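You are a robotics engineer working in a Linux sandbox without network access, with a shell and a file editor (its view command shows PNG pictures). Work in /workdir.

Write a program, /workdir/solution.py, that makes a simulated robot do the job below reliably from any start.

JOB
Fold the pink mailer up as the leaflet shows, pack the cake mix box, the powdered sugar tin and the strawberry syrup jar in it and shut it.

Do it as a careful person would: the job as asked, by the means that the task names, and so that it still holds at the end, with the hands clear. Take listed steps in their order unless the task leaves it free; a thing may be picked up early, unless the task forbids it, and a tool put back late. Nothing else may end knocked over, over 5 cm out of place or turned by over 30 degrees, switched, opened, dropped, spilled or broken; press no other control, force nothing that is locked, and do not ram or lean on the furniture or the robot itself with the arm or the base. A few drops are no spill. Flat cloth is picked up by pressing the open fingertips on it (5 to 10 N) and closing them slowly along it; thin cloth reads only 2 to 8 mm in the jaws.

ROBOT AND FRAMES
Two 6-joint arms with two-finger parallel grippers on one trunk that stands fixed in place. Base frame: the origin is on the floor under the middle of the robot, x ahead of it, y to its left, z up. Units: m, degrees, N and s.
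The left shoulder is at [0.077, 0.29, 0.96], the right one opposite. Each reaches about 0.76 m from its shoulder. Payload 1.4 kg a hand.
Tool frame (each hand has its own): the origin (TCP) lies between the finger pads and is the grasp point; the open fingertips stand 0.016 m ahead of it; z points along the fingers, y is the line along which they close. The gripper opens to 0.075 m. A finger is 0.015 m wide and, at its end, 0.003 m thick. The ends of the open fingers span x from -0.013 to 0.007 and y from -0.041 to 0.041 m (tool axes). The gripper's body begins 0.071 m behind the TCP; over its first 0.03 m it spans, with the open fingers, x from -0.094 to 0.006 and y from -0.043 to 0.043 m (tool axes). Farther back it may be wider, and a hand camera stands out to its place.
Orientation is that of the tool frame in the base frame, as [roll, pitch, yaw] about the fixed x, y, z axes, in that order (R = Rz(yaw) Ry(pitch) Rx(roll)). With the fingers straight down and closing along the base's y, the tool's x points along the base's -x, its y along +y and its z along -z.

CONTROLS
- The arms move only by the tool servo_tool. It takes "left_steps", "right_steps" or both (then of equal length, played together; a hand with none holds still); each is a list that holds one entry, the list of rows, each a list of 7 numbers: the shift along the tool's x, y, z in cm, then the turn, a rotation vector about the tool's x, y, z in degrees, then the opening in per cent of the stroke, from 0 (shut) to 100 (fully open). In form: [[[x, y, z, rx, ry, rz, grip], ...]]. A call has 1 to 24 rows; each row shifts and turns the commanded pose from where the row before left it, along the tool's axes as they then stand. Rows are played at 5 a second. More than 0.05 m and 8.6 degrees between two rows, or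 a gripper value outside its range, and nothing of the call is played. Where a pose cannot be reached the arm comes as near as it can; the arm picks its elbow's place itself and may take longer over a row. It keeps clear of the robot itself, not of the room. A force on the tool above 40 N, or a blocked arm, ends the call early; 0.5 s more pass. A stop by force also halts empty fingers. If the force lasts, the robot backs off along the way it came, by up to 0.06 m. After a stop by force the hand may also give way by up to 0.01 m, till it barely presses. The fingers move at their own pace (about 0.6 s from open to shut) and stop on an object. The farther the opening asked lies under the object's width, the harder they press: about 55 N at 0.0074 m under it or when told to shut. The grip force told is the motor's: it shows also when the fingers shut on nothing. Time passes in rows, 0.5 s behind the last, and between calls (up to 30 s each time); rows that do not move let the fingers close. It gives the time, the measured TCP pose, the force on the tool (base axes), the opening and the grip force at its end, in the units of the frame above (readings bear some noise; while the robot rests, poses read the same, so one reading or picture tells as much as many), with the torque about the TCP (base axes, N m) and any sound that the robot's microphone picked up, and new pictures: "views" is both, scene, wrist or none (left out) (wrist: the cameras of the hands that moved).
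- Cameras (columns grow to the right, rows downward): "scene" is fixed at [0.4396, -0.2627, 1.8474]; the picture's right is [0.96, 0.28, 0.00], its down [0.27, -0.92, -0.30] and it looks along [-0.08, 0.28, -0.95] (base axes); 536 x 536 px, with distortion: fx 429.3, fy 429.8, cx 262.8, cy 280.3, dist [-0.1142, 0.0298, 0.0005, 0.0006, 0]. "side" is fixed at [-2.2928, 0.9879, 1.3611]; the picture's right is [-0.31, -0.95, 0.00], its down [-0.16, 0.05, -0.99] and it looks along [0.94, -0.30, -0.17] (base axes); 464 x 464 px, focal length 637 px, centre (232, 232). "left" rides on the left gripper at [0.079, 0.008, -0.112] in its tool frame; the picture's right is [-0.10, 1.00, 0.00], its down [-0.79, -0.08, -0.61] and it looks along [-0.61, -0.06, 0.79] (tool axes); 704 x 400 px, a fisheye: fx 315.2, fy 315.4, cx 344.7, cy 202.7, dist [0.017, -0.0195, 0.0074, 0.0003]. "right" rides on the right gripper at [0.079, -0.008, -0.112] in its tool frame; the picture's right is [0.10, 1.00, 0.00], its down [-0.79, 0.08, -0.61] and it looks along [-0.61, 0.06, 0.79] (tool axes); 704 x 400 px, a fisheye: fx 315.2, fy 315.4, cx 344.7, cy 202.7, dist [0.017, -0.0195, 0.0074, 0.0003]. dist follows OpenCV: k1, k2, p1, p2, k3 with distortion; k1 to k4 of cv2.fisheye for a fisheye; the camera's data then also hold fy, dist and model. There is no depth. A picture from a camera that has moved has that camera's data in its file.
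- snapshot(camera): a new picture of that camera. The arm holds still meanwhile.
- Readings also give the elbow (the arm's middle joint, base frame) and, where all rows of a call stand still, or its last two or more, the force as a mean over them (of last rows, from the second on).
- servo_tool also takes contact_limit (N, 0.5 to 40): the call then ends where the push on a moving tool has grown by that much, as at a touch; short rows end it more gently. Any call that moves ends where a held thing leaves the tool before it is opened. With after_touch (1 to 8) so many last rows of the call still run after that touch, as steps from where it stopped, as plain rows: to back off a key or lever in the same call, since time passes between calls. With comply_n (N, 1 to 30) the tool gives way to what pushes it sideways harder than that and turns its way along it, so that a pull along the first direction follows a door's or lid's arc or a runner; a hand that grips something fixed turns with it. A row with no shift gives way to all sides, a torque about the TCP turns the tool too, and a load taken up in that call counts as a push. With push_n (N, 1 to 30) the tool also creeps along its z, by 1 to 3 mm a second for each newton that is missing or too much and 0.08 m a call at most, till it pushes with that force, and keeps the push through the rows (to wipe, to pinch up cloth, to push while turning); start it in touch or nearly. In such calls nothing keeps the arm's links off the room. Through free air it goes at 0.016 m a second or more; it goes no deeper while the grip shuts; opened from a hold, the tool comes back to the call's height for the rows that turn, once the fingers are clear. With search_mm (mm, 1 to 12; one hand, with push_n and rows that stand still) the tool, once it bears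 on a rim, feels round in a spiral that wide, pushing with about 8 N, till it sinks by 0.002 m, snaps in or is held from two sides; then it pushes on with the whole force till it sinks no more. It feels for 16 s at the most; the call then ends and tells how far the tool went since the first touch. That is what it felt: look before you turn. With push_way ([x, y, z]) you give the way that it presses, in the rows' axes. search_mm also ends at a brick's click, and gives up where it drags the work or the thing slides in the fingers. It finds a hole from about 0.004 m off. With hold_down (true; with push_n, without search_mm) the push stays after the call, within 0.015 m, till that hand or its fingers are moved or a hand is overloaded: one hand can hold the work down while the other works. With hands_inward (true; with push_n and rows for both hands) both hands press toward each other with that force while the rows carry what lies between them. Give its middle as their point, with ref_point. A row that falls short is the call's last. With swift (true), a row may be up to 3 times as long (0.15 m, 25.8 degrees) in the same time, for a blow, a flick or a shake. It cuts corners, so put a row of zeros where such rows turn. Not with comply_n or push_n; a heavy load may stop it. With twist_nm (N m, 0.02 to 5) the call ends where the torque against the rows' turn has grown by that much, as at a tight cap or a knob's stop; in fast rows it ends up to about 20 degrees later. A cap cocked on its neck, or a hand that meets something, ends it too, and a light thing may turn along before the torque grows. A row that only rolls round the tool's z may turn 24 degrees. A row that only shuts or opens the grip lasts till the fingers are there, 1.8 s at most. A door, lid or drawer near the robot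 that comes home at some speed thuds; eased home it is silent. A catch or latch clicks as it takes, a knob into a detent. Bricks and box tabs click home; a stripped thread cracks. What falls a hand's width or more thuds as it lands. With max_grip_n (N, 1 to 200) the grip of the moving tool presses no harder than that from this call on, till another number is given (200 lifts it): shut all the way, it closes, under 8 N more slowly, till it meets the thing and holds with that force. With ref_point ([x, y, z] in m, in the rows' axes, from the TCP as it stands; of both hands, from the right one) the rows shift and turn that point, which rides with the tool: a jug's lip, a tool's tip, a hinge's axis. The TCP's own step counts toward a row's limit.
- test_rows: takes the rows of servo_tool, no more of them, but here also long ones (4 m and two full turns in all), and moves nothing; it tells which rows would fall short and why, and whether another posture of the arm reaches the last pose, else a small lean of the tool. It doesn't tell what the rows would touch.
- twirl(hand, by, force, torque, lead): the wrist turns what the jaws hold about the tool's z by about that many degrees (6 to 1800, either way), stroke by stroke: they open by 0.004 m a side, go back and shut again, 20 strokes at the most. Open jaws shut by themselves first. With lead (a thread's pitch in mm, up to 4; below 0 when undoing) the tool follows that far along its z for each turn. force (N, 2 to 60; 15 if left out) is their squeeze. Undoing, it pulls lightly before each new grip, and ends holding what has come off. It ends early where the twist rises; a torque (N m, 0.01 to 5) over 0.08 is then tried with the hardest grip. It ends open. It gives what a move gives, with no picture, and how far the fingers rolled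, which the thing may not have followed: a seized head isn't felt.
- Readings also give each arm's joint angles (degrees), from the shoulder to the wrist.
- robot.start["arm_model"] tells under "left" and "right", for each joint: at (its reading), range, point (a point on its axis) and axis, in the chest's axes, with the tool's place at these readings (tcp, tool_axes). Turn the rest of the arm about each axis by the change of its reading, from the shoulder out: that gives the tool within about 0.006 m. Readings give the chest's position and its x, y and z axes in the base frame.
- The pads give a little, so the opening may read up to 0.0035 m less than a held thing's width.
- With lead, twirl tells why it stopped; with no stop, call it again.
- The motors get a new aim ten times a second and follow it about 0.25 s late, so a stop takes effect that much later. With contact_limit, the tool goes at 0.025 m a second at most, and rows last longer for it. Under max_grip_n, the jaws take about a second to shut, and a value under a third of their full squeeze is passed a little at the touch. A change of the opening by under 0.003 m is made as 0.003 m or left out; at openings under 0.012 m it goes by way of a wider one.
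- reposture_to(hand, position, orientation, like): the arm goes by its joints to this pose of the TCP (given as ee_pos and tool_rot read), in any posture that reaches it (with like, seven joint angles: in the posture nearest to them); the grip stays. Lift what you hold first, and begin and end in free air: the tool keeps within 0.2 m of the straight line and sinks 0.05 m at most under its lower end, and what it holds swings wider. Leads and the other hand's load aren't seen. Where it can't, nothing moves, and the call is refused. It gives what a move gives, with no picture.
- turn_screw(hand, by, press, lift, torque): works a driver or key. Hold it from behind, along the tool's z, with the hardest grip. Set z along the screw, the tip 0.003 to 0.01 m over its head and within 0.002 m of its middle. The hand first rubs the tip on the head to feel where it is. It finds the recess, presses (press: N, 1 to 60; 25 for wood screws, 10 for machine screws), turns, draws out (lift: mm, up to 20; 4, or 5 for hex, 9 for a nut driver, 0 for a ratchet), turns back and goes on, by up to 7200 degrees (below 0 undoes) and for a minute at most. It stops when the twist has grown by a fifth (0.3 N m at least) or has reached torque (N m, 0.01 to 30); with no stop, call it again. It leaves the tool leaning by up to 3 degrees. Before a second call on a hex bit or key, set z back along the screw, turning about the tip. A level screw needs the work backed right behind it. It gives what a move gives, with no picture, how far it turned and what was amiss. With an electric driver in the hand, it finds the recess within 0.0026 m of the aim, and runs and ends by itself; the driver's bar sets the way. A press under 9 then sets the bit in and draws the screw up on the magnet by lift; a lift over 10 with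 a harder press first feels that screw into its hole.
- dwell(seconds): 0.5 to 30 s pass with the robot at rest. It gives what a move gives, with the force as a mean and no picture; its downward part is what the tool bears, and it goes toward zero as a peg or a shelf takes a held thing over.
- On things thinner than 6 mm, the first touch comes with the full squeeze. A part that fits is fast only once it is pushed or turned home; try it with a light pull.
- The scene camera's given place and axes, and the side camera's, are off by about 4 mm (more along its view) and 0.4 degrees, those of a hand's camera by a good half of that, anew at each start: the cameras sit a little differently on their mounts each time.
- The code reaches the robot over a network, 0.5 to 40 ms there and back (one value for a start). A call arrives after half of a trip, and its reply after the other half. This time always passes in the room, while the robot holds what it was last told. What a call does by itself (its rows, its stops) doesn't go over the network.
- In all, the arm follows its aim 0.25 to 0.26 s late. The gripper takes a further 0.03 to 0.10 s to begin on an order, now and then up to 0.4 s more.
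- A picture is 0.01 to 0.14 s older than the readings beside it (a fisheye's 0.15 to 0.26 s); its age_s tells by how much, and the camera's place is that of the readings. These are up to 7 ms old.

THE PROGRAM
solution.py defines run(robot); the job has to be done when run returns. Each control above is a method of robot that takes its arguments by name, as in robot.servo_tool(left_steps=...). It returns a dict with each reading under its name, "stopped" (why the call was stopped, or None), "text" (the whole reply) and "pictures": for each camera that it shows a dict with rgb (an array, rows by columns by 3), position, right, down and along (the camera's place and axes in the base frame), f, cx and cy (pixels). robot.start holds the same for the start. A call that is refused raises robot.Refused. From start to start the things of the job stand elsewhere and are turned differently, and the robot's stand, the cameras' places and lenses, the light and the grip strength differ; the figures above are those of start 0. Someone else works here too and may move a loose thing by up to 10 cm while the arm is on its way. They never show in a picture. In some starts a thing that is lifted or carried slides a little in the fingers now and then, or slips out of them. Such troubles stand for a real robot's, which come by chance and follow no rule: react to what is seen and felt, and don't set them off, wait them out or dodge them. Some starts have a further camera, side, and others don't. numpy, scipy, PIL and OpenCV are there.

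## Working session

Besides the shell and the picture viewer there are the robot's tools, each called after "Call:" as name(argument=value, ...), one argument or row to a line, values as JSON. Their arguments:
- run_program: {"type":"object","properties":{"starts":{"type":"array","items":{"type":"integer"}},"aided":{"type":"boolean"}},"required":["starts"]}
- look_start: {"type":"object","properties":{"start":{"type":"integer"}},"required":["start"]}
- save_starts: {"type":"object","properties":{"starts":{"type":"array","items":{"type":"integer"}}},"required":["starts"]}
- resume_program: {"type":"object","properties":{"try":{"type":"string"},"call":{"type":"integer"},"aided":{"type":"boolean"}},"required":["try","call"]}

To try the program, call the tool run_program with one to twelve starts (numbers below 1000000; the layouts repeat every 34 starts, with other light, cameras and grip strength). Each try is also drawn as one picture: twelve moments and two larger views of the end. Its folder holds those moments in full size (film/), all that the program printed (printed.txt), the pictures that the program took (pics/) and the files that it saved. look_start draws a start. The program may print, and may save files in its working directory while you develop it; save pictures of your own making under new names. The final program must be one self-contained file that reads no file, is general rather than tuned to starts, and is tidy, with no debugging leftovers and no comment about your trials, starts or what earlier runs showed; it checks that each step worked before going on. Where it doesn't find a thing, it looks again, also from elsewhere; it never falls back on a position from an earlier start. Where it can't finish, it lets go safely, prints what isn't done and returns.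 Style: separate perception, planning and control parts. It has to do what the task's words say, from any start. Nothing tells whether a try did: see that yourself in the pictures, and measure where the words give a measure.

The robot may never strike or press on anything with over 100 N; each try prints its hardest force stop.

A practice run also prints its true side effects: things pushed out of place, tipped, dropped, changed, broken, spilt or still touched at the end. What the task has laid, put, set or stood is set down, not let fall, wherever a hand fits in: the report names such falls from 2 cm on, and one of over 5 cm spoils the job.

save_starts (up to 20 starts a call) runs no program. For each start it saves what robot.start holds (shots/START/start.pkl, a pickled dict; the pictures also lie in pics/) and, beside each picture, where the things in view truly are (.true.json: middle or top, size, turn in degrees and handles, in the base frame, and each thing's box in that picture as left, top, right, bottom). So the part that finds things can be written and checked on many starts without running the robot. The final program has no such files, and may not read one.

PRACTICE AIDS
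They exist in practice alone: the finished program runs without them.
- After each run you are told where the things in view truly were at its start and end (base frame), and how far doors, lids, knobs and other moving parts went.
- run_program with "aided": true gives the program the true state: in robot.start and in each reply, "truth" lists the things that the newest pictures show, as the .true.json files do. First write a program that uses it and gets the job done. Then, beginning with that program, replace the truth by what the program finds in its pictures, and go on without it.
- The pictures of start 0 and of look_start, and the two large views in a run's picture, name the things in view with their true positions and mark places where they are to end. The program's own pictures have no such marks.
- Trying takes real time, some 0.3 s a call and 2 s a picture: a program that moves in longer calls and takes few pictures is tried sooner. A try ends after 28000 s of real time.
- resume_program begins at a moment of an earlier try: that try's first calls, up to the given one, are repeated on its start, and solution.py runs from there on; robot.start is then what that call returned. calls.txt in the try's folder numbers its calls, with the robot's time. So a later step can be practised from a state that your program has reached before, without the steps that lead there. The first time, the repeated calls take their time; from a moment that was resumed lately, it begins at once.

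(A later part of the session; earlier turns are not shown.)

```bash
cd /workdir && ls -la --time-style=full-iso runs/086_start1{37,50,44}/log.txt | cut -c30-; for s in 141 146; do echo "### $s"; sed -n '/^== 16/,$p' runs/086_start$s/log.txt | cut -c1-200 | tail -32; done; echo "### 142"; sed -n '/^== 13/,$p' runs/086_start142/log.txt | cut -c1-170 | head -24
```

```text
8 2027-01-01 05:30:42.725942901 +0000 runs/086_start137/log.txt
8 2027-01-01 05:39:17.369301783 +0000 runs/086_start144/log.txt
8 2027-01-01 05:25:42.305931920 +0000 runs/086_start150/log.txt
### 141
== 16 close[] t=911 call 912 cpu 175
 -912  <laR 0.45 (50,76,249) cam-3 lean(50,2)
   123  123r:109/145 li+3 l.wi-4 | 
     twist  R e(1,-2,-4) F(0,-1,4) w2 | li=1 fl=81
     alone  L e(-2,-1,3) F(0,0,4) w71 R e(2,-1,-3) F(0,1,-1) w30 | li=3 fl=85
     tuck  L e(-2,-5,-12) F(1,-1,2) w68 | li=1 fl=125
     tuck  L e(-4,2,-11) F(-1,3,1) w35 | li=2 fl=143
     tuck  L e(-3,-2,-1) F(0,2,1) w35 | M(358,127,-90) ba=91 li=22
     tuck  L e(-3,-2,0) F(1,1,1) w35 | li=38
     tuck  L e(-2,-2,-1) F(-1,0,3) w37 | li=52 fl=141 r.wi=88
     tuck  L e(-2,-1,-1) F(-1,1,3) w44 | li=62 fl=132
     tuck  L e(-1,1,1) F(0,1,0) w46 | fl=126
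     tuck  L e(-1,1,0) F(0,0,1) w49 | li=66 fl=112
     tuck  L e(-1,1,-1) F(0,-1,2) w57 | li=76 fl=100
     tuck  L e(-1,2,2) F(1,2,2) w57 | li=86 fl=94
     tuck  L e(-4,-6,-5) F(1,3,5) w57 | li=91 fl=89
   124  c(-19,0,0) li-10 r.wi-4 l.wi-4 | 
Traceback (most recent call last):
  File "/workdir/src/k_job.py", line 29, in work
    step(*args)
    ~~~~^^^^^^^
  File "/workdir/src/k_job.py", line 238, in close
    for side in SIDES * (self.mailer.angle('lid') < 15):
                ~~~~~~^~~~~~~~~~~~~~~~~~~~~~~~~~~~~~~~~
TypeError: can't multiply sequence by non-int of type 'numpy.bool'
Stopped: can't multiply sequence by non-int of type 'numpy.bool'. Not done: shutting the lid, putting the board back
END t=986 M(355,128,-89.0) fr=89 l.ou=90 l.frea=90 ba=91 l.ri=93 r.ou=90 l.baea=90 r.frea=90 l.in=86 r.baea=90 r.ri=78 l.wi=93 li=91 r.wi=89 fl=89 r.in=101
### 146
== 16 close[] t=978 call 929 cpu 250
 -929  <laR 0.19 (50,71,249) cam-1 lean(42,1)
   107  li-3 | 
     twist  R e(-1,-2,-5) F(1,-1,4) w2 | li=6 fl=76
     alone  L e(1,-2,2) F(0,2,4) w70 R e(-2,-2,-5) F(-2,0,-2) w30 | fl=78
     tuck  L e(1,-1,-3) F(0,-1,6) w67 | li=10 fl=116
     tuck  L e(1,6,-1) F(1,2,4) w36 | li=4 fl=132
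     tuck  L e(1,6,2) F(1,3,3) w35 | li=29
     tuck  L e(1,3,2) F(0,1,2) w36 | li=45 fl=130
     tuck  L e(0,-3,-6) F(0,-1,4) w37 | li=63 fl=124
     tuck  L e(0,-1,-5) F(1,1,2) w43 | li=71 fl=115 r.wi=89
     tuck  L e(0,2,-2) F(0,0,0) w49 | fl=104
     tuck  L e(1,3,-1) F(-2,0,2) w52 | 
     tuck  L e(1,4,-2) F(-1,-1,2) w58 | li=81 fl=98
     tuck  L e(0,4,-2) F(0,1,2) w58 | li=91 fl=89
     tuck  L e(0,1,-4) F(0,1,12) w59 | 
   108  d(-14,-5,-1) li-6 r.wi-3 | 
Traceback (most recent call last):
  File "/workdir/src/k_job.py", line 29, in work
    step(*args)
    ~~~~^^^^^^^
  File "/workdir/src/k_job.py", line 238, in close
    for side in SIDES * (self.mailer.angle('lid') < 15):
                ~~~~~~^~~~~~~~~~~~~~~~~~~~~~~~~~~~~~~~~
TypeError: can't multiply sequence by non-int of type 'numpy.bool'
Stopped: can't multiply sequence by non-int of type 'numpy.bool'. Not done: shutting the lid, putting the board back
END t=1065 M(394,105,-88.4) fr=89 r.frea=90 r.ou=90 ba=91 l.frea=90 r.ri=91 l.ou=90 r.baea=90 r.in=88 l.ri=92 l.baea=90 l.in=87 l.wi=89 li=91 r.wi=89 fl=89
### 142
== 13 pack[] t=788 call 775 cpu 180
   find cake 094r 0.81 (648,-23,53,12) d(-6,1)
 -779  nudgeR cake 0.65 (192,273,25) cam26 lean(15,-37) || (151,299,25) cam26 lean(15,-37)
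   find cake 095r 0.19 (648,-23,53,12) d(-6,1)
A move broke off: the cake is no longer in its place
   find cake 096r 0.81 (647,-25,53,12) d(-7,-1)
 -785  nudgeR cake 0.65 (193,272,25) cam26 lean(15,-37) || (153,298,25) cam26 lean(15,-37)
   find cake 097r 0.21 (647,-25,53,12) d(-7,-1)
A move broke off: the cake is no longer in its place
   find cake 098r 0.80 (646,-25,53,12) d(-8,-1)
 -791  nudgeR cake 0.65 (193,271,25) cam26 lean(15,-37) || (153,297,25) cam26 lean(15,-37)
   find cake 099r 0.19 (646,-25,53,12) d(-8,-1)
A move broke off: the cake is no longer in its place
   find cake 100r 0.81 (647,-25,53,12) d(-7,-1)
 -797  nudgeR cake 0.65 (193,271,25) cam26 lean(15,-37) || (153,298,25) cam26 lean(15,-37)
   find cake 101r 0.20 (647,-25,53,12) d(-7,-1)
A move broke off: the cake is no longer in its place
   find cake 102r 0.80 (647,-26,54,12) d(-7,-2)
 -803  nudgeR cake 0.65 (195,272,25) cam26 lean(15,-37) || (154,298,25) cam26 lean(15,-37)
   find cake 103r 0.19 (647,-26,54,12) d(-7,-2)
A move broke off: the cake is no longer in its place
   find cake 104r 0.80 (647,-26,54,12) d(-7,-2)
 -809  nudgeR cake 0.65 (195,273,25) cam26 lean(15,-37) || (154,299,25) cam26 lean(15,-37)
   find cake 105r 0.19 (647,-26,54,12) d(-7,-2)
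```

```bash
cd /workdir && for s in 143:13 149:11 150:13; do echo "### $s"; sed -n "/^== ${s#*:}/,\$p" runs/086_start${s%:*}/log.txt | cut -c1-190 | head -42; done
```

```text
### 143:13
== 13 pack[] t=708 call 735 cpu 135
   find jar 088r 0.87 (651,-284,-54,12) d(-5,-8)
 -739  packR jar 0.79 (407,254,38) cam-94 lean(-2,-26) || (37,-23,29) cam-90 lean(0,-26)
   find jar 089r 0.86 (663,-282,-54,5) d(7,-6)
     taken  R e(1,3,4) F(3,3,0) w44 | 
   090  c(-112,56,-51) d(2,-1,1) li-8 | M(289,181,-142) ba=91 li=6 r.in=88
!! 733.8 row 14 (right hand): the arm was blocked (forearm on something outside)
A move broke off: stopped in row 14 (right hand): the arm was blocked (forearm on something outside); the commanded pose is now the measured one
REALIGN right True (np.float64(4.156721471431112), np.float64(0.8990912319312445))
   091  091l:87/109 c(1,120,-20) d(4,-6,0) ba-4 | M(288,305,-161) ba=89 li=-5
   find jar 092r 0.10 (286,219,-90,3) d(-52,2)
   find jar 093l 0.07 (286,219,-90,3) d(-52,2)
   find jar 094r 0.26 (286,219,-90,3) d(-52,2)
   find jar 095r 0.20 (286,219,-90,3) d(-52,2)
   find jar 096r 0.19 (286,219,-90,3) d(-52,2)
Stopped: the jar is not to be seen. Not done: packing the goods, folding a wing, shutting the lid, putting the board back
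END t=760 M(288,306,-160.6) fr=90 l.frea=90 r.frea=90 l.ou=90 r.ou=90 l.ri=94 r.ri=92 l.in=86 r.in=88 ba=89 l.baea=90 r.baea=90
### 149:11
== 11 pack[] t=773 call 742 cpu 170
   find board 089r 0.59 (644,-52,32,0) d(-11,-7)
   find cake 089r 0.84 (577,-94,-145,12) d(-7,-4)
   find tin 089r 0.71 (660,-60,32,12) d(-8,-5)
   find jar 089r 0.90 (709,7,32,12) d(-12,-8)
   find cake 090r 0.87 (581,-95,-145,12) d(-3,-5)
 -749  fetchR cake 0.59 (233,203,23) cam-150 lean(-21,-23) || (207,79,11) cam-6 lean(30,6)
REALIGN right False (np.float64(28.62366457675449), np.float64(4.406523951617079))
   find cake 091r 0.90 (581,-90,-145,10) d(-3,0)
!! 799.2 row 5 (right hand): the force on the tool passed its limit at 50 N (the readings are from after the stop)
A move broke off: stopped in row 5 (right hand): the force on the tool passed its limit at 50 N (the readings are from after the stop); the commanded pose is now the measured one
REALIGN right True (np.float64(4.3657617544780845), np.float64(1.6075963705776517))
   find cake 092r 0.89 (581,-92,-145,10) d(-2,-2)
   find cake 092r 0.89 (579,-93,-145,12) d(-4,-3)
 -766  fetchR cake 0.62 (232,203,23) cam-153 lean(-31,-29) || (210,186,23) cam-74 lean(23,-36)
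   find cake 093r 0.88 (577,-89,-145,10) d(-6,1)
     taken  R e(0,1,-3) F(1,0,1) w55 | M(388,180,-132) fr=89 ba=89
   094 FAILED 094r:3/78 d(-8,-48,42) li-4 | 
     put  R e(1,2,2) F(0,0,0) w55 | 
   find cake 095r 0.85 (561,-84,-66,12) d(-9,-6)
 -804  packR cake 0.66 (215,186,23) cam-67 lean(13,-29) || (-32,10,14) cam-90 lean(0,-32)
   find cake 096r 0.86 (566,-81,-66,11) d(-4,-3)
     taken  R e(-1,-2,0) F(1,-1,0) w52 | 
REALIGN right False (np.float64(34.433479062015834), np.float64(3.9524323678325177))
   097 FAILED 097r:0/101 d(14,-72,25) li-4 | M(366,204,-115) fr=91
     put  R e(-39,41,111) F(9,-8,36) w52 | M(419,236,-114)
   find cake 098l 0.08 (427,205,-89,3) d(64,70)
   find cake 099l 0.50 (551,64,94,3) d(188,-71)
   find cake 099l 0.50 (563,66,86,0) d(200,-69)
 -857A move broke off: the hands do not reach the cake
   find cake 100r 0.07 (563,66,86,0) d(200,-69)
   find cake 101r 0.33 (563,66,86,0) d(200,-69)
   find cake 102r 0.16 (563,66,86,0) d(200,-69)
   find cake 103l 0.80 (464,196,-65,0) d(101,61)
 -869A move broke off: the hands do not reach the cake
REALIGN left False (np.float64(16.422081365313275), np.float64(2.437714977851836))
   find cake 104l 0.09 (464,196,-65,0) d(101,61)
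   find cake 105l 0.55 (422,21,130,0) d(59,-114)
 -876A move broke off: the hands do not reach the cake
   find cake 106r 0.08 (422,21,130,0) d(59,-114)
   find cake 107l 0.80 (427,84,117,0) d(64,-51)
   find cake 107l 0.80 (426,85,117,3) d(63,-50)
### 150:13
== 13 pack[] t=670 call 706 cpu 122
   find cake 083r 0.81 (722,-94,2,12) d(-1,5)
 -710  nudgeR cake 0.25 (228,261,25) cam-144 lean(7,-50) || (240,308,25) cam-144 lean(7,-50)
   find cake 084r 0.79 (727,-91,3,6) d(4,8)
   find cake 085r 0.74 (751,-96,-19,6) d(1,7)
   find cake 085r 0.73 (742,-100,-19,12) d(-8,3)
 -728  shoveR board 1.00 (306,94,12) cam-30 lean(0,0) || (326,-9,57) cam-30 lean(0,0)
   find board 086r 0.36 (635,-96,0,0) d(-4,3)
     slid  R e(-101,-24,-32) F(1,1,0) w0 | 
    707.0 serv heard: thud, thud
   find board 087r 0.05 (536,-131,0,0) d(85,61)
   find board 088r 0.09 (536,-131,0,0) d(85,61)
   find board 089r 0.20 (536,-131,0,0) d(85,61)
   find board 090r 0.02 (536,-131,0,0) d(85,61)
Stopped: the board is not to be seen. Not done: packing the goods, folding a wing, shutting the lid, putting the board back
END t=720 M(385,126,-81.0) fr=89 r.frea=90 r.ou=90 l.frea=90 r.ri=81 l.ou=90 ba=90 r.in=98 r.baea=90 l.ri=93 l.baea=90 l.in=86
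```

```bash
cd /workdir && cat src/j_moves.py
```

```text
# ---------------------------------------------------------------------------------------------
# Control: the moves
# ---------------------------------------------------------------------------------------------

class Hands:
    """Makes the planned moves, each after a look from right above its place."""

    def __init__(self, rig):
        self.rig, self.arms, self.move = rig, rig.arms, rig.move
        self.planner = Planner(rig.arms)
        self.eyes = Eyes(rig, self.planner)

    @property
    def mailer(self):
        return self.planner.mailer

    def go(self, goals, **options):
        """Takes the hands to their goals through free air. If a route is barred or there is none,
        another one is sought, for which an idle hand may be parked."""
        idle = {hand: PARKED[hand] for hand in HANDS if hand != self.planner.keeper and not self.arms[hand].holding}
        for attempt in range(5):
            route = self.planner.route({**idle, **goals} if attempt % 2 else goals, attempt)
            try:
                if route:
                    self.move(route, step=40, hold=2, **options)
                    break
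            except Barred:
                pass
        else:
            raise Barred('no free route for the arms')
        for hand in route:
            self.rig.realign(hand)

    def reach(self, paths):
        """Goes to the first waypoints, with an idle hand out of the way of them all."""
        goals = {hand: ways[0] for hand, ways in paths.items()}
        for hand, ways in paths.items():
            other = self.arms[OTHER[hand]]
            if other.hand not in (*paths, self.planner.keeper) and arms_gap(self.planner.rate(hand, ways)[1], [Stance(other, other.goal)]) < 3:
                goals[other.hand] = PARKED[other.hand]
        self.go(goals)

    def watch(self, target, **wish):
        """Pictures of the place at `target`, taken with the hands that are free."""
        paths = viewing_plan(self.planner, target, **wish).ways(self.mailer)
        return self.look(paths) if paths else []

    def glance(self, target, swing, pitch, far):
        """A picture of the place at `target`, taken with the hand that is best placed."""
        paths = self.planner.best([o for hand in HANDS for o in viewing_options(hand, target, swing, pitch, 0, far)]).ways(self.mailer)
        return self.look(paths) if paths else []

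    def look(self, paths):
        """Pictures from the paths' first waypoints, or from as near to them as the hands get."""
        try:
            self.reach(paths)
        except Barred:
            self.move({hand: [self.arms[hand].goal] for hand in paths}, hold=2)
        return [self.eyes.view(hand) for hand in paths]

    def survey(self, *loose):
        """Looks at the mailer, from other sides if need be. The `loose` creases may stand at any angle."""
        for swing, pitch, far in ((0, 8, 340), (25, 20, 400), (-25, 0, 400), (0, 15, 470)):
            views = self.watch(apply(self.mailer.pose, (0, 15, 25)), swing=swing, pitch=pitch, far=far)
            if views and self.eyes.follow(views, loose):
                return views
        raise Trouble('the mailer is not to be seen')

    def approach(self, planning, *args):
        """Plans a move, goes to where it begins and looks from there. Gives each hand's waypoints as they then are due."""
        for attempt in range(4):
            plan = planning(self.planner, *args)
            if not plan.options:
                raise Trouble('the hands do not reach there')
            planned = plan.ways(self.mailer)
            self.note('%s%s %.2f' % (planning.__name__[:-5], ''.join(h[0].upper() for h in planned), plan.value), *[w[1] for w in planned.values()])  # dev
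            self.reach(planned)
            seen = self.eyes.follow([self.eyes.view(hand) for hand in planned])
            due = plan.ways(self.mailer)
            if not seen and attempt == 0:
                self.survey()
            elif all(max(np.divide(apart(a.pose, b.pose), (15, 8))) < 1 for hand in due for a, b in zip(planned[hand], due[hand])):
                return due
        raise Trouble('the mailer does not stay in its place')

    def let_go(self, hand):
        """Takes the force off, opens the jaws a little and draws them back till they are clear."""
        arm = self.arms[hand]
        if self.planner.keeper == hand:
            self.planner.keeper = None
        self.rig.relax(hand)
        self.rig.grip(hand, min(OPEN, max(arm.width + 12, 28)))
        here = arm.goal
        ends = [here.moved(here.pose, z=-back).moved(np.eye(4), z=up) for back, up in ((40, 0), (60, 0), (80, 0), (25, 45), (60, 30), (0, 70))]
        end = max(ends, key=lambda w: self.planner.rate(hand, [replace(w, room=20)])[0])
        self.move({hand: [here.moved(here.pose, z=-20), end]}, step=20)

    def withdraw(self, hands=None):
        """Frees the hands that are near things; without `hands`, all but one that keeps hold of the mailer."""
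        for hand in hands or [h for h in HANDS if h != self.planner.keeper]:
            arm = self.arms[hand]
            if arm.holding or Stance(arm, Way(arm.pose(), arm.width)).clearance(self.mailer, self.planner.blocks, (), 20) < 1:
                try:
                    self.let_go(hand)
                except Stopped:
                    pass
        self.eyes.pushed(8, 3, 2)

    def slide(self, paths, press):
        """Presses shut fingertips on a flat thing and takes it along. The arms are soft, so they pull as hard as friction asks."""
        level = np.eye(4)
        self.move({hand: [ways[1].moved(level, z=8)] for hand, ways in paths.items()})
        self.rig.settle(list(paths), 4, 2)
        self.move({hand: [ways[1].moved(level), ways[1].pressing(level, (0, 0, -press))] for hand, ways in paths.items()}, step=10)
        pulled = {}
        for hand, ways in paths.items():
            along = apply(ways[-2].pose, tip()) - apply(ways[1].pose, tip())
            pulled[hand] = [w.pressing(level, 0.5 * press * along / max(np.linalg.norm(along), 15) - (0, 0, press)) for w in ways[2:-1]]
        self.move(pulled, step=10, hold=1)
        self.note('slid', level, *paths, truth=1)  # dev
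        ends = {hand: ways[-2].moved(level, *-self.arms[hand].miss()[:2]) for hand, ways in paths.items()}
        self.move({hand: [w.pressing(level, (0, 0, -press)), w, w.moved(level, z=45)] for hand, w in ends.items()}, step=15)

    def drag(self, target):
        """Slides the mailer with both hands. It slips a little under them, so they aim beyond the target."""
        self.slide(self.approach(drag_plan, blend(self.mailer.pose, target, 1.12)), DRAG_PRESS)
        self.eyes.pushed(10, 4, 0.5, target)

    def hover(self, plan, block):
        """Goes to where a one-handed move on a thing begins, and looks whether it still stands there. Gives the hand and its waypoints."""
        if not plan.options:
            raise Trouble(f'the hands do not reach the {block.name}')
        (hand, planned), = plan.ways(self.mailer).items()
        self.note('%s %s %.2f' % (plan.options[0].make.__name__[:-5] + hand[0].upper(), block.name, plan.value), planned[1], planned[-1])  # dev
        self.reach({hand: planned})
        if self.eyes.find(block, [self.eyes.view(hand)], 20, 8, 7 * (block.name != 'board')) <= SURE and block.name != 'board':
            raise Trouble(f'the {block.name} is no longer in its place')
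        return hand, plan.ways(self.mailer)[hand]

    def shove(self, by):
        """Shifts the board, with all that stands on it."""
        hand, ways = self.hover(shove_plan(self.planner, by), self.planner.block('board'))
        self.slide({hand: ways}, BOARD_PRESS)
        for block in riders(self.planner):
            block.pose = shift(*by) @ block.pose

    def nudge(self, good, plan):
        """Turns the cake box with a push."""
        hand, (over, start, end) = self.hover(plan, good)
        self.move({hand: [start.moved(good.pose, z=20)]}, hold=1)
        self.rig.settle([hand], 3)
        self.move({hand: [start, end]}, step=8, hold=1)
        self.move({hand: [blend_ways(end, start, 0.3).moved(good.pose), over]}, step=20)

    def carry(self, target):
        """Slides the mailer by a wall."""
        hand = self.planner.keeper
        if not hand:
            (hand, ways), = self.approach(carry_plan, target).items()
            self.move({hand: [ways[1]]}, hold=1)
            self.rig.settle([hand], 2)
            if self.rig.grip(hand, 0) < 1.2:
                raise Trouble('the jaws missed the wall')
        arm, M = self.arms[hand], self.mailer.pose
        grasp = inverse(M) @ arm.pose()
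        self.move({hand: [Way(blend(M, target, t) @ shift(z=2) @ grasp) for t in np.linspace(0, 1, 5)] + [Way(target @ grasp)]}, step=12, hold=1)
        self.eyes.pushed(5, 3, 0.5, arm.pose() @ inverse(grasp))
        if not self.planner.keeper:
            self.let_go(hand)

    def pinch_lift(self, name):
        """Takes a flat panel from crease to edge and tips it up, so that its edge stays off the table.
        The hand bears toward the crease, so that the outer tip slides and the inner one does not."""
        (hand, ways), = self.approach(pinch_lift_plan, name).items()
        press, bias, squeeze = {'back ear': (16, 4, 10), 'inner': (20, 5, 12), 'front': (24, 6, 13)}[kind(name)]
        arm, down, E, top = self.arms[hand], ways[1], self.mailer.crease(name), ways[-1].angles[name]
        inner, length = np.sign(down.at[1]), PANELS[name].length
        for again in (True, False):
            self.move({hand: [down.moved(E, z=9)]})
            self.rig.settle([hand])
            self.move({hand: [down, down.pressing(E, (0, 0, -0.6 * press), tip(8 * inner)),
                              down.pressing(E, (0, bias, -press), tip(inner * down.width / 3))]}, step=6)
            held = self.rig.grip(hand, 0, squeeze)
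            self.note('shut', E, hand)  # dev
            if not again or not length - 22 < held < length - 9:
                break
            self.rig.grip(hand, held + 4)
            self.move({hand: [arm.goal.moved(E, z=9)]})
            down = down.moved(E, y=length - 4 - held)
        pivot = E @ shift(*apply(inverse(E) @ arm.pose(), tip(inner * held / 2))[:2], CARD)

        def rolled(angle, force):
            pose = pivot @ frame(rx(-angle)) @ inverse(pivot) @ down.pose
            return Way(pose).pressing(E, (0, bias * (force / press) ** 3, -force), tip(inner * (held / 2 + 8)))

        reached = 0
        for angles in ((5, 16), (27,), ((top + 27) / 2, top)):
            if arm.width > length - 14:
                self.move({hand: [rolled(a, np.interp(a, [20, 60], [press, 0.6 * press])) for a in angles]}, step=14, hold=2 * (top in angles))
                reached = angles[-1]
        self.note('top %d' % reached, E, hand)  # dev
        self.move({hand: [rolled(0.45 * reached, 0.5 * press), rolled(0.4 * reached, 0)]}, step=20)
        width = min(OPEN, max(held + 8, 20))
        self.rig.grip(hand, width)
        self.move({hand: [replace(rolled(0.3 * reached, 0), width=width).moved(E, z=60)]}, step=20)
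        self.eyes.expect({name: max(0.45 * (reached - 12), 0)}, 8)

    def scoop(self, name, crush=0):
        """Folds a lifted panel well past upright while the other hand holds the blank down."""
        (hand, ways), (other, holding) = self.approach(scoop_plan, name).items()
        E, hold, press, last = self.mailer.crease(name), holding[2], -holding[1].force[2], ways[-1].angles[name]
        self.move({hand: [ways[1].moved(E, z=8)], other: [hold.moved(E, z=9)]})
        self.rig.settle([hand], 2)
        self.rig.settle([other], 4, 2)
        self.note('above', E, hand, other)  # dev
        self.move({hand: [ways[1]], other: [hold, holding[1]]}, step=8)
        self.move({hand: [ways[1].moved(E, y=7), ways[2]]}, step=8)
        self.move({hand: ways[3:], other: [replace(hold, force=np.r_[-0.6 * w.force[:2], -press]) for w in ways[3:]]}, step=12, hold=4)
        self.note('fold', E, hand, other, truth=1)  # dev
        back = [replace(w.moved(E), width=48) for w in ways[:1:-1] if w.angles[name] > 86]
        back = {hand: back + [back[-1].moved(E, y=-6, z=55)]}
        if np.linalg.norm(self.arms[hand].miss()) > 28:
            raise Trouble('a hand is caught on something')
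        if crush:
            self.move({hand: [ways[-1].pressing(E, (0, 1.5, -9))]})
            self.move({other: [hold, holding[0]]}, step=20)
            self.overfold(hand, crush)
            self.move(back, step=20)
        else:
            self.move({**back, other: [hold.pressing(E, (0, 0, -8))]}, step=25)
            self.move({other: [hold, holding[0]]}, step=20)
        self.eyes.expect({name: 87 if crush else 0.59 * (last - 12)}, 6)

    def overfold(self, hand, force):
        """The other hand joins the one that has folded the front wall, and each presses it down with this force."""
        E, pressed, other = self.mailer.crease('front'), self.arms[hand].goal, OTHER[hand]
        self.eyes.expect({'front': 138}, 6)
        plan = overfold_plan(self.planner.supposing(keeper=hand), -np.sign(apply(inverse(E), pressed.pose[:3, 3])[0]))
        if not plan.options:
            raise Trouble('the second hand does not reach the front wall')
        over, touch, down = plan.ways(self.mailer)[other]
        self.go({other: over})
        self.move({other: [touch.moved(E, z=8)]})
        self.rig.settle([other], 2)
        for part in (0.5, 1):
            push = part * force * np.array([0, 0.2, -1])
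            self.move({other: [blend_ways(touch, down, part * force / 28).pressing(E, push)],
                       hand: [pressed.moved(E, y=0.2 * part * force, z=-0.4 * part * force).pressing(E, push)]}, step=8, hold=int(4 * part))
        self.note('crush %d' % force, E, hand, other, truth=1)  # dev
        self.move({other: [touch, over.moved(E, y=-6, z=15)], hand: [pressed]}, step=20)
        self.go({other: PARKED[other]})
        self.eyes.expect({('front ear', side): -20 for side in SIDES}, 10)

    def front_ear(self, side):
        """Sweeps a front ear round while the other hand holds the front wall."""
        (hand, ways), (other, holding) = self.approach(front_ear_plan, side).items()
        M, name = self.mailer.pose, ('front ear', side)
        self.move({hand: [ways[1]], other: [holding[1]]})
        self.rig.settle([other], 2)
        if self.rig.grip(other, 0, 30) < 1.2:
            raise Trouble('the jaws missed the front wall')
        self.move({other: [replace(holding[1], width=0).pressing(M, (0, 0, -6))]})
        self.move({hand: ways[2:-1]}, step=15, hold=4)
        self.note('sweep', M, hand, other, truth=1)  # dev
        self.move({hand: [w.moved(M) for w in ways[-3:-7:-1]] + [ways[-6].moved(M, z=55)]}, step=25)
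        self.move({other: [replace(holding[1], width=0)]})
        self.rig.grip(other, 50)
        self.move({other: [holding[0]]}, step=20)
        self.eyes.expect({name: 0.59 * (ways[-2].angles[name] - 12)}, 6)

    def crank(self):
        """Raises the back wall by its ear, and keeps hold of it."""
        (hand, ways), = self.approach(crank_plan, crank_advance(self.planner)).items()
        M, arm = self.mailer.pose, self.arms[hand]
        self.move({hand: [ways[1]]})
        self.rig.settle([hand], 2)
        if self.rig.grip(hand, 0, hold=1) < 1.2:
            raise Trouble('the jaws missed the back ear')
        self.note('gripped', M, hand)  # dev
        rise, press = ([replace(w, width=0) for w in part] for part in (ways[2:-5], ways[-5:]))
        self.move({hand: rise}, step=14)
        self.note('cranked', M, hand, truth=1)  # dev
        self.eyes.pushed(15, 5, 3, rise[-1].carry @ M)
        self.eyes.expect({'back': 25}, 12)
        drift = shift(*(apply(arm.pose(), tip()) - apply(arm.goal.pose, tip()))[:2])
        press = [replace(w, pose=drift @ w.pose) for w in press]
        self.move({hand: [press[0].pressing(M, (0, -1, -6))]})
        self.rig.grip(hand, 0, 9, hold=2)
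        for w in press[1:]:
            self.move({hand: [w]}, step=5, hold=2)
        self.move({hand: [press[-1]]}, hold=3)
        self.note('stop', M, hand, truth=1)  # dev
        self.rig.grip(hand, 0, hold=2)
        self.planner.keeper = hand
        self.eyes.pushed(10, 4, 1, drift @ press[-1].carry @ M)
        self.eyes.expect(press[-1].angles, 5)

    def tilt_back(self, angle):
        """Turns the hand that holds a back ear till the back wall stands at this angle."""
        hand, M = self.planner.keeper, self.mailer.pose
        pose = M @ about(rx(angle - self.mailer.angle('back')), (0, 66.5, CARD / 2)) @ inverse(M) @ self.arms[hand].pose()
        self.move({hand: [Way(pose).pressing(M, (0, 0, -8), apply(inverse(pose) @ M, (apply(inverse(M), pose[:3, 3])[0], 25, 0)))]}, step=6)
        self.eyes.pushed(3, 1)
        self.eyes.expect({'back': angle}, 4)

    def back_ear(self, side, last):
        """Bends a back ear that stands out too far inward again."""
        (hand, ways), = self.approach(back_ear_plan, side, last).items()
        M = self.mailer.pose
        self.move({hand: ways[1:]}, step=12, hold=2)
        self.note('bent', M, hand, truth=1)  # dev
        self.move({hand: [w.moved(M) for w in ways[:2:-1]] + [ways[3].moved(M, y=-30, z=50)]}, step=20)
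        self.eyes.expect({('back ear', side): 86}, 6)

    def roll(self, side):
        """Rolls a side over its ears while the other hand holds the mailer down."""
        (hand, ways), = self.approach(roll_plan, side).items()
        M, holder = self.mailer.pose, self.planner.keeper
        self.move({hand: [ways[1]]})
        self.rig.settle([hand], 2)
        hold = self.arms[holder].goal
        hold = replace(hold, at=apply(inverse(hold.pose) @ M, (-side * 85, 20, 0)))

        def holding(w):
            return {holder: [replace(hold, force=np.r_[-0.5 * w.force[:2], -14])]}

        self.move({hand: ways[2:5], **holding(ways[4])}, step=8, max_grip_n=200)
        self.eyes.expect({('outer', side): 60, ('inner', side): 60}, 25)
        self.rig.steer(hand, ways[5:-2], holding, step=8)
        lowered = ways[-3].moved(M, z=ways[-2].pose[2, 3] - ways[-3].pose[2, 3])
        self.move({hand: [lowered, ways[-2]], holder: [hold.pressing(M, (0, 0, -8))]}, step=4, hold=3)
        self.note('closed', M, hand, holder, truth=1)  # dev
        self.seat(hand, side)

    def reseat(self, side):
        """Goes astride a side that is rolled but not locked, and seats it."""
        (hand, ways), = self.approach(seat_plan, side).items()
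        self.move({hand: [ways[1]]}, step=10, hold=1, contact_limit=12)
        self.seat(hand, side)

    def seat(self, hand, side):
        """Feels where a rolled side stands, pushes its tabs out over their slots, and presses on its rim till both click."""
        arm, clicks = self.arms[hand], self.rig.clicks
        if abs(arm.miss()[2]) > 12 or not 6 < self.rig.grip(hand, 0, 35) < 16:
            raise Trouble('the side is not between the jaws')
        off = apply(inverse(self.mailer.pose) @ arm.pose(), tip())[0] - side * 104.5
        self.eyes.pushed(5, 2, 1, self.mailer.pose @ shift(off))
        self.eyes.expect({('outer', side): 90, ('rim', side): 70, ('inner', side): 108}, 4)
        self.rig.grip(hand, 15)
        for cant, force in ((9, 27), (11.5, 29), (13.5, 30), (7, 32), (15.5, 31), (4, 33)):
            rest, *ways = [astride(self.mailer, side, height, 15, n, part * cant)
                           for height, n, part in ((17, 0, 0), (15, 5, 0.7), (14, 10, 1), (14, 20, 1), (15, force, 0.8))]
            self.move({hand: [rest]}, step=5)
            try:
                self.move({hand: ways}, step=5, hold=1)
            except Barred:
                pass
            self.note('pressed', self.mailer.pose, hand, truth=2)  # dev
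            self.move({hand: [ways[0], rest]})
            if self.rig.clicks - clicks >= 2:
                break
        self.move({hand: [astride(self.mailer, side, 25, 30)]})

    def take_over(self, side):
        """A hand takes hold of a rolled side, and the other one lets go."""
        hand, holder = HANDS[side > 0], self.planner.keeper
        if apart(self.arms[hand].pose(), astride(self.mailer, side, 25, 13).pose)[0] > 15:
            self.move({hand: self.approach(seat_plan, side)[hand][1:]}, step=10)
        self.move({hand: [astride(self.mailer, side, 25, 13)]})
        if self.rig.grip(hand, 0) < 5:
            raise Trouble('the jaws missed the side')
        if holder:
            self.let_go(holder)
        self.planner.keeper = hand

    def transfer(self, good, plan):
        """Carries a good as planned."""
        hand, (over, take, *planned) = self.hover(plan, good)
        arm, level = self.arms[hand], np.eye(4)
        self.move({hand: [blend_ways(over, take, 0.5), take.moved(level, z=12)]}, hold=1)
        self.rig.settle([hand], 3)
        self.move({hand: [take]}, step=6, hold=1)
        self.rig.settle([hand], 2)
        held = self.rig.grip(hand, 0, 14)
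        self.note('taken', good.pose, hand)  # dev
        if abs(held - good.size[0]) > 8:
            raise Trouble(f'the jaws missed the {good.name}')
        slip, grasp = inverse(take.pose) @ arm.pose(), inverse(take.pose) @ good.pose

        def due():
            return [replace(w, pose=w.pose @ slip, width=held) for w in plan.ways(self.mailer)[hand][2:]]

        self.planner.blocks.remove(good)
        try:
            arm.weight = WEIGHT[good.name]
            self.move({hand: [replace(take.moved(level, z=45), width=held)]}, carrying=True)
            arm.load = apply(inverse(take.pose), good.corners())
            self.go({hand: due()[0]}, carrying=True)
            self.eyes.follow([self.eyes.view(hand)])
            above, lower, put = due()
            self.move({hand: [lower]}, hold=1, carrying=True)
            self.rig.settle([hand], 2)
            self.move({hand: [put.moved(level, z=5)]}, step=8, hold=1, carrying=True)
            self.rig.settle([hand], 2)
            self.move({hand: [put.moved(level, z=-1)]}, step=3, hold=1, carrying=True)
            self.note('put', self.mailer.pose, hand)  # dev
        finally:
            good.pose = self.resting(arm.pose() @ inverse(slip) @ grasp)
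            self.planner.blocks.append(good)
        self.rig.grip(hand, planned[-1].width)
        self.move({hand: [replace(w, width=arm.goal.width) for w in (lower, above)]})

    def resting(self, pose):
        """The pose of a good once it stands on what is under it."""
        board, place = self.planner.block('board'), pose[:3, 3]
        height = (board.size[2] if outside(apply(inverse(board.pose), place), board.edges) < 0 else
                  CARD if outside(apply(inverse(self.mailer.pose), place), EDGES[0]) < 0 else 0)
        return poses_of([place_of(pose)], TABLE + height)[0]

    def wing(self, side):
        """Folds a wing flat onto the lid, so that it springs back no farther than upright."""
        (hand, ways), (other, holding) = self.approach(wing_plan, side).items()
        M = self.mailer.pose
        self.move({hand: [ways[1]], other: [holding[1]]}, hold=1)
        self.rig.settle([other], 2)
        self.rig.grip(other, 0, 30)
        hold = self.arms[other].goal
        self.move({hand: ways[2:-1], other: [replace(hold, force=np.r_[-0.5 * w.force[:2], -10]) for w in ways[2:-1]]}, step=12, hold=3)
        self.note('sweep', M, hand, other, truth=1)  # dev
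        self.move({hand: [w.moved(M) for w in ways[-3:-6:-1]] + ways[-1:]}, step=20)
        self.move({other: [hold]})
        self.rig.grip(other, holding[0].width)
        self.move({other: [holding[0]]}, step=20)
        self.eyes.expect({('wing', side): 90}, 6)
        self.eyes.expect({'lid': self.mailer.angle('lid')}, 4)

    def twist(self, plan):
        """Turns the flap level, and hands it over to the hand that will shut the lid. Gives that hand and its waypoints."""
        (other, turning), = self.approach(lambda _: Plan(plan.value, plan.options[:1])).items()
        hand, ways, M = OTHER[other], plan.options[1].ways(self.mailer), self.mailer.pose
        self.move({other: [turning[1]]}, hold=1)
        self.rig.settle([other], 2)
        if self.rig.grip(other, 0) < 1.2:
            raise Trouble('the jaws missed the flap')
        self.move({other: turning[2:-2]}, step=15, hold=2)
        self.note('twist', M, other, truth=1)  # dev
        self.eyes.expect(turning[-3].angles, 5)
        self.go({hand: ways[0]})
        self.move({hand: [ways[1]]}, hold=1, max_grip_n=200)
        self.rig.settle([hand], 2)
        self.move({hand: [ways[2]], other: [turning[-3].moved(M)]}, step=6, hold=1)
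        self.rig.grip(other, turning[-2].width)
        self.move({other: turning[-1:]}, step=20)
        self.note('alone', M, hand, other, truth=1)  # dev
        self.go({other: PARKED[other]})
        return hand, ways

    def shut(self):
        """Bends the flap, swings the lid down and tucks the flap in behind the front wall."""
        plan = lid_plan(self.planner)
        if len(plan.options) == 2:
            hand, ways = self.twist(plan)
        else:
            (hand, ways), = self.approach(lambda _: plan).items()
            self.move({hand: ways[1:3]}, step=8, hold=1, max_grip_n=200)
        M = self.mailer.pose
        for part in [ways[3:5], ways[5:7], ways[7:9]] + [[w] for w in ways[9:-1] + [ways[-2].pressing(M, (0, 0, -15))]]:
            self.move({hand: part}, step=8, hold=1)
            self.note('tuck', M, hand, truth=1)  # dev
            if self.arms[hand].miss()[2] < -18:
                raise Trouble('the lid does not go down')
        self.move({hand: [ways[-2].moved(M), ways[-1]]})
        self.eyes.expect({'lid': 90, 'flap': 90}, 3)
```

```bash
cd /workdir && cat src/g_stands.py && sed -n '/^def shove_ways/,$p' src/f1_steps.py | head -5; grep -n "^def " src/f1_steps.py | tr '\n' ' '
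```

```text
# ---------------------------------------------------------------------------------------------
# Planning: where the mailer has to stand
# ---------------------------------------------------------------------------------------------

# For each stage: the value at which its plans have ample room, and the places (x, y, heading) round which the
# arms have the reach for it. Near CENTRE they have it for all stages. Each place has its mirror image.
CENTRE = (380, 95, -88)
FLAT = list(product((325, 345, 365, 385, 405, 425), range(0, 241, 30), range(-100, -45, 10)))
STAGES = {
    'inner': (0.5, FLAT),
    'front': (0.4, [(x, y, a) for x, y, a in FLAT if x >= np.interp(a, [-80, -70, -60], [380, 360, 325])]),
    'back ear': (0.4, list(product((325, 345, 365, 380), range(0, 181, 30), range(-100, -55, 10)))),
    'front ear': (0.4, FLAT),
    'crank': (0.2, [(x + 2.3 * (a + 90), y, a) for x, y, a in product((335, 350, 365), range(45, 251, 25), range(-90, -55, 5))]),
    'box': (0.4, list(product((380, 400, 420), range(5, 131, 30), (-90,))))}


def with_mirrored(places):
    places = np.array(places, float)
    return np.vstack([places, places * (1, -1, -1) - (0, 0, 180)])


def stage_plans(planner, stage):
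    """The plans for what is left to do of a stage. Those for the erected box count for less after the first, as it is easily moved."""
    mailer = planner.mailer

    def given(angles, later=False):
        return planner.supposing(mailer=mailer.bent(angles), keeper=None, floor=max(planner.floor, 0.2) if later else planner.floor)

    if stage == 'crank':
        ahead = crank_advance(planner)
        yield crank_plan(planner, ahead)
        yield roll_plan(planner.supposing(mailer=Mailer(mailer.pose @ shift(y=ahead - 25), {**mailer.angles, 'back': 86})), -crank_side(mailer))
    elif stage == 'box':
        angles = {(name, side): 90 for name in ('outer', 'rim', 'inner') for side in SIDES}
        sides = [side for side in SIDES if mailer.angle(('outer', side)) < 70]
        wings = [side for side in SIDES if mailer.angle(('wing', side)) < LEAST['wing']]
        for side in sides:
            yield roll_plan(given({}), side)
        for side in wings:
            yield wing_plan(given(angles, sides or side != wings[0]), side)
            angles['wing', side] = 90
        yield lid_plan(given(angles, sides or wings))
    else:
        for name in [n for n in NAMES if kind(n) == stage and mailer.angle(n) < LEAST[stage]]:
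            if stage == 'front ear':
                yield front_ear_plan(planner, name[1])
                continue
            if mailer.angle(name) < LIFTED:
                yield pinch_lift_plan(planner, name)
            if stage != 'inner':
                yield scoop_plan(given({name: max(mailer.angle(name), 15)}), name)


def stage_value(planner, stage, beat):
    """How well a stage can be done where the mailer stands; `beat` if no better than that."""
    value = STAGES[stage][0]
    for plan in stage_plans(planner.supposing(floor=beat), stage):
        value = min(value, plan.value)
        if value <= beat:
            break
    return value


def margins(planner, places, blocks=None):
    """How far the mailer would keep off the other things at each of the places."""
    frames = np.array(list(Mailer(np.eye(4), planner.mailer.angles).frames().values()))
    rim, poses = rim_points(frames)[::2], poses_of(places, TABLE)
    blocks = [b for b in planner.blocks if b.packed is None] if blocks is None else blocks
    return np.min([np.full(len(poses), 99)] + [outside(carried(inverse(b.pose) @ poses, rim), b.edges).min(1) for b in blocks], axis=0)


def crank_advance(planner):
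    """How far the mailer is to slide away from the trunk while its back wall is raised, to give the next hand room."""
    mailer = planner.mailer
    x, _, a = with_mirrored([place_of(mailer.pose)])[int(crank_side(mailer) > 0)]
    raised = planner.supposing(mailer=mailer.bent({'back': 90}))
    steps = np.linspace(np.clip(np.interp(wrap(a + 90), [0, 15, 30], [406, 412, 445]) - x, 15, 60), 10, 6)
    return steps[np.argmax(np.minimum(margins(raised, [place_of(mailer.pose @ shift(y=far - 8)) for far in steps]), 3))]


def riders(planner):
    """The board and the goods that stand on it."""
    board = planner.block('board')
    return [b for b in planner.blocks if b.name != 'leaflet' and outside(apply(inverse(board.pose), b.pose[:3, 3]), board.edges) < 0]


def choose_stand(planner, stage, shunned=()):
    """The pose for a stage, or None if the mailer may stay where it is. The board may be in its way, at a cost.
    At the `shunned` places the arms have met their limits."""
    here, (ample, places) = place_of(planner.mailer.pose), STAGES[stage]
    places, weights, board = with_mirrored([CENTRE] + places), np.array([1, 1, 3]), riders(planner)
    pressed = np.array(list(product((-1, 1), (-1, 1), [0]))) * ((200, 30, 0) if stage == 'inner' else (110, 70, 0))
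    drawback = np.maximum(outside(carried(poses_of(np.vstack([places, here]), TABLE), pressed), planner.table).max(1), 0) / (250 if stage == 'box' else 100)
    for place in shunned:
        drawback += 0.3 * np.exp(-(((np.vstack([places, here]) - place) * weights / 35) ** 2).sum(1))
    fixed = margins(planner, places, [b for b in planner.blocks if b not in board and b.packed is None])
    costs = (np.interp(fixed, [-100, 5, 30], [3, 0.15, 0]) + np.interp(margins(planner, places, board), [-100, -50, 4, 10, 35], [2, 0.6, 0.35, 0.15, 0]) +
             cdist(places * weights, with_mirrored([CENTRE]) * weights).min(1) / 1200 +
             np.linalg.norm((places - here) * weights, axis=1) / 2000 + drawback[:-1] + 0.1)
    chosen, value = None, stage_value(planner, stage, planner.floor) - drawback[-1] - (stage == 'crank') * 0.05
    value = -np.inf if value <= planner.floor else value
    for k in np.argsort(costs)[:25]:
        if ample - costs[k] > value:
            pose = poses_of([places[k]], TABLE)[0]
            supposed = planner.supposing(mailer=replace(planner.mailer, pose=pose))
            found = stage_value(supposed, stage, max(value + costs[k], planner.floor))
            if found > max(value + costs[k], planner.floor):
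                chosen, value = pose, found - costs[k]
    return chosen


def board_shifts(planner):
    """Vectors by which the board can be shifted without leaving the table or meeting other things, the shortest first."""
    board, moving = planner.block('board'), riders(planner)
    rim = apply(board.pose, board.ring(0)[0])
    for far, toward in product((30, 45, 60, 80, 105), range(0, 360, 20)):
        by = far * np.array([cos(toward), sin(toward), 0])
        room = [outside(apply(inverse(b.pose), rim + by), b.edges).min() for b in planner.blocks if b not in moving]
        room.append(margins(planner, [place_of(planner.mailer.pose)], [board.at(shift(*by) @ board.pose)])[0])
        if min(room) > 10 and outside(board.pose[:3, 3] + by, planner.table) < -25:
            yield by


def clearing_shift(planner, target):
    """How to shift the board out of the way of the mailer's target pose; None if it need not be, or cannot."""
    board, place = planner.block('board'), [place_of(target)]
    if margins(planner, place, [board])[0] < 7:
        return next((by for by in board_shifts(planner) if margins(planner, place, [board.at(shift(*by) @ board.pose)])[0] > 20 and
                     shove_plan(planner.supposing(floor=0.2), by).options), None)
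    return None


def nearing_shift(planner, good, value):
    """How to shift the board so that taking a good on it is worth more than `value`; None if there is no such way."""
    def distance(by):
        return min(np.linalg.norm(good.pose[:3, 3] + by - MOUNT[hand]) for hand in HANDS)

    chosen = None
    shifts = sorted(board_shifts(planner), key=distance) if good in riders(planner) else []
    for far in (45, 60, 80, 105):
        for by in [by for by in shifts if abs(np.linalg.norm(by) - far) < 1][:2]:
            found = take_value(planner, {b.name: shift(*by) for b in riders(planner)}, good) - far / 1000
            if found > value and shove_plan(planner.supposing(floor=0), by).options:
                chosen, value = by, found
    return chosen


def packing_move(planner, good):
    """What to do next to get a good into the box: 'carry' or 'turn' it by a plan, or 'shift' the board by a vector."""
    direct = pack_plan(planner, good)
    if direct.value > 0.3:
        return 'carry', direct
    fetch = fetch_plan(planner, good)
    if fetch.value > 0.45:
        return 'carry', fetch
    turn_plan = Plan(0) if good.round else nudge_plan(planner, good)
    if turn_plan.options:
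        return 'turn', turn_plan
    plan = max(direct, fetch, key=lambda p: p.value)
    by = nearing_shift(planner, good, max(plan.value, 0) + 0.1)
    return ('carry', plan) if by is None else ('shift', by)


def next_stop(planner, target):
    """Where to slide the mailer next on its way to the target pose, keeping off the other things."""
    start, end = place_of(planner.mailer.pose), place_of(target)
    detours = np.random.default_rng(0).normal(0, 1, (120, 3)) * np.outer(np.linspace(0, 1, 120), (70, 70, 18))
    wanted = min(*margins(planner, [start, end]), 12)

    def cost(detour):
        via = (start + end) / 2 + detour
        tight = wanted - margins(planner, np.vstack([np.linspace(start, via, 6), np.linspace(via, end, 6)])).min()
        return max(tight - 2, 0) + 0.05 * np.linalg.norm(detour * (1, 1, 3))

    detour = min(detours, key=cost)
    leg = (start + end) / 2 + detour - start if detour.any() else end - start
    return poses_of([start + leg / np.ceil(max(np.linalg.norm(leg[:2]) / 170, abs(leg[2]) / 36, 1e-3))], TABLE)[0]
def shove_ways(_, place, camera, lean, board, by):
    """Shut fingertips press on the board and take it along."""
    down = press_way(board.pose @ shift(z=board.size[2]), place, camera, lean, ('board',))
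    along = [replace(down.moved(np.eye(4), *by * t), touch=('board', 'palm', *PLACES)) for t in (0.5, 1)]
    return [down.moved(board.pose, z=45), down] + along + [along[-1].moved(board.pose, z=45)]
15:def kind(name): 19:def viewing_ways(_, target, toward, pitch, roll, far): 25:def viewing_options(hand, target, swing=0, pitch=8, roll=0, far=340): 33:def viewing_plan(planner, target, spread=30, **wish): 40:def pinch_lift_ways(mailer, name, along, camera, lean, top): 51:def pinch_lift_plan(planner, name): 57:def scoop_ways(mailer, name, along, camera, lean, last): 74:def press_way(F, place, camera, lean, touch): 79:def hold_ways(mailer, place, camera, lean, press, states): 85:def hold_options(F, hand, places, make, *args, tilts=(22, 40), step=0.05): 94:def scoop_plan(planner, name): 105:def overfold_ways(mailer, along, camera, lean): 113:def overfold_plan(planner, side): 118:def touching(w, mailer, name, force=0.0): 129:def clamp_ways(mailer, angle, along, camera, lean, states, height, width): 136:def clamp_options(angle, places, states, height=45, width=50): 141:def front_ear_ways(mailer, side, wall, camera, swing, lean, last): 153:def front_ear_plan(planner, side, wall=86, last=162): 159:def back_ear_ways(mailer, side, lean, tilt, last): 169:def back_ear_plan(planner, side, last): 174:def crank_ways(mailer, side, spot, lean, stroke, back, splay, ahead, stop=92): 200:def crank_side(mailer): 205:def crank_plan(planner, ahead): 212:def roll_ways(mailer, side, along, camera, lean, tilt, radius=26): 266:def astride(mailer, side, height, width, press=0, cant=0): 276:def seat_ways(mailer, side): 281:def seat_plan(planner, side): 285:def roll_plan(planner, side): 296:def grasp_of(good, lean, tilt=0, skew=0): 302:def set_at(grasp, pose, **changes): 306:def take_ways(grasp, source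): 311:def pack_ways(mailer, good, lean, spin, skew): 318:def pack_plan(planner, good): 325:def free_spots(planner, good, hand, far): 351:def fetch_ways(_, good, grasp, spin, target=None): 360:def take_plan(planner, good, hand): 368:def take_value(planner, moved, good): 374:def fetch_plan(planner, good): 387:def nudge_ways(_, place, camera, lean, good): 394:def nudge_plan(planner, good): 409:def shove_ways(_, place, camera, lean, board, by): 416:def shove_plan(planner, by): 424:def wing_ways(mailer, side, swing, start, end, last=174, radius=47): 437:def wing_plan(planner, side): 444:def twist_ways(mailer, along, skew, last): 456:def over_lid(mailer, along, skew, lid, flap, lean, slack): 466:def lid_ways(mailer, first, along, skew, final, tuck=128): 492:def lid_plan(planner): 511:def drag_ways(mailer, place, camera, lean, target): 519:def drag_plan(planner, target): 528:def side_ways(mailer, side): 533:def carry_ways(mailer, target, make, *args): 540:def carry_plan(planner, target): 
```

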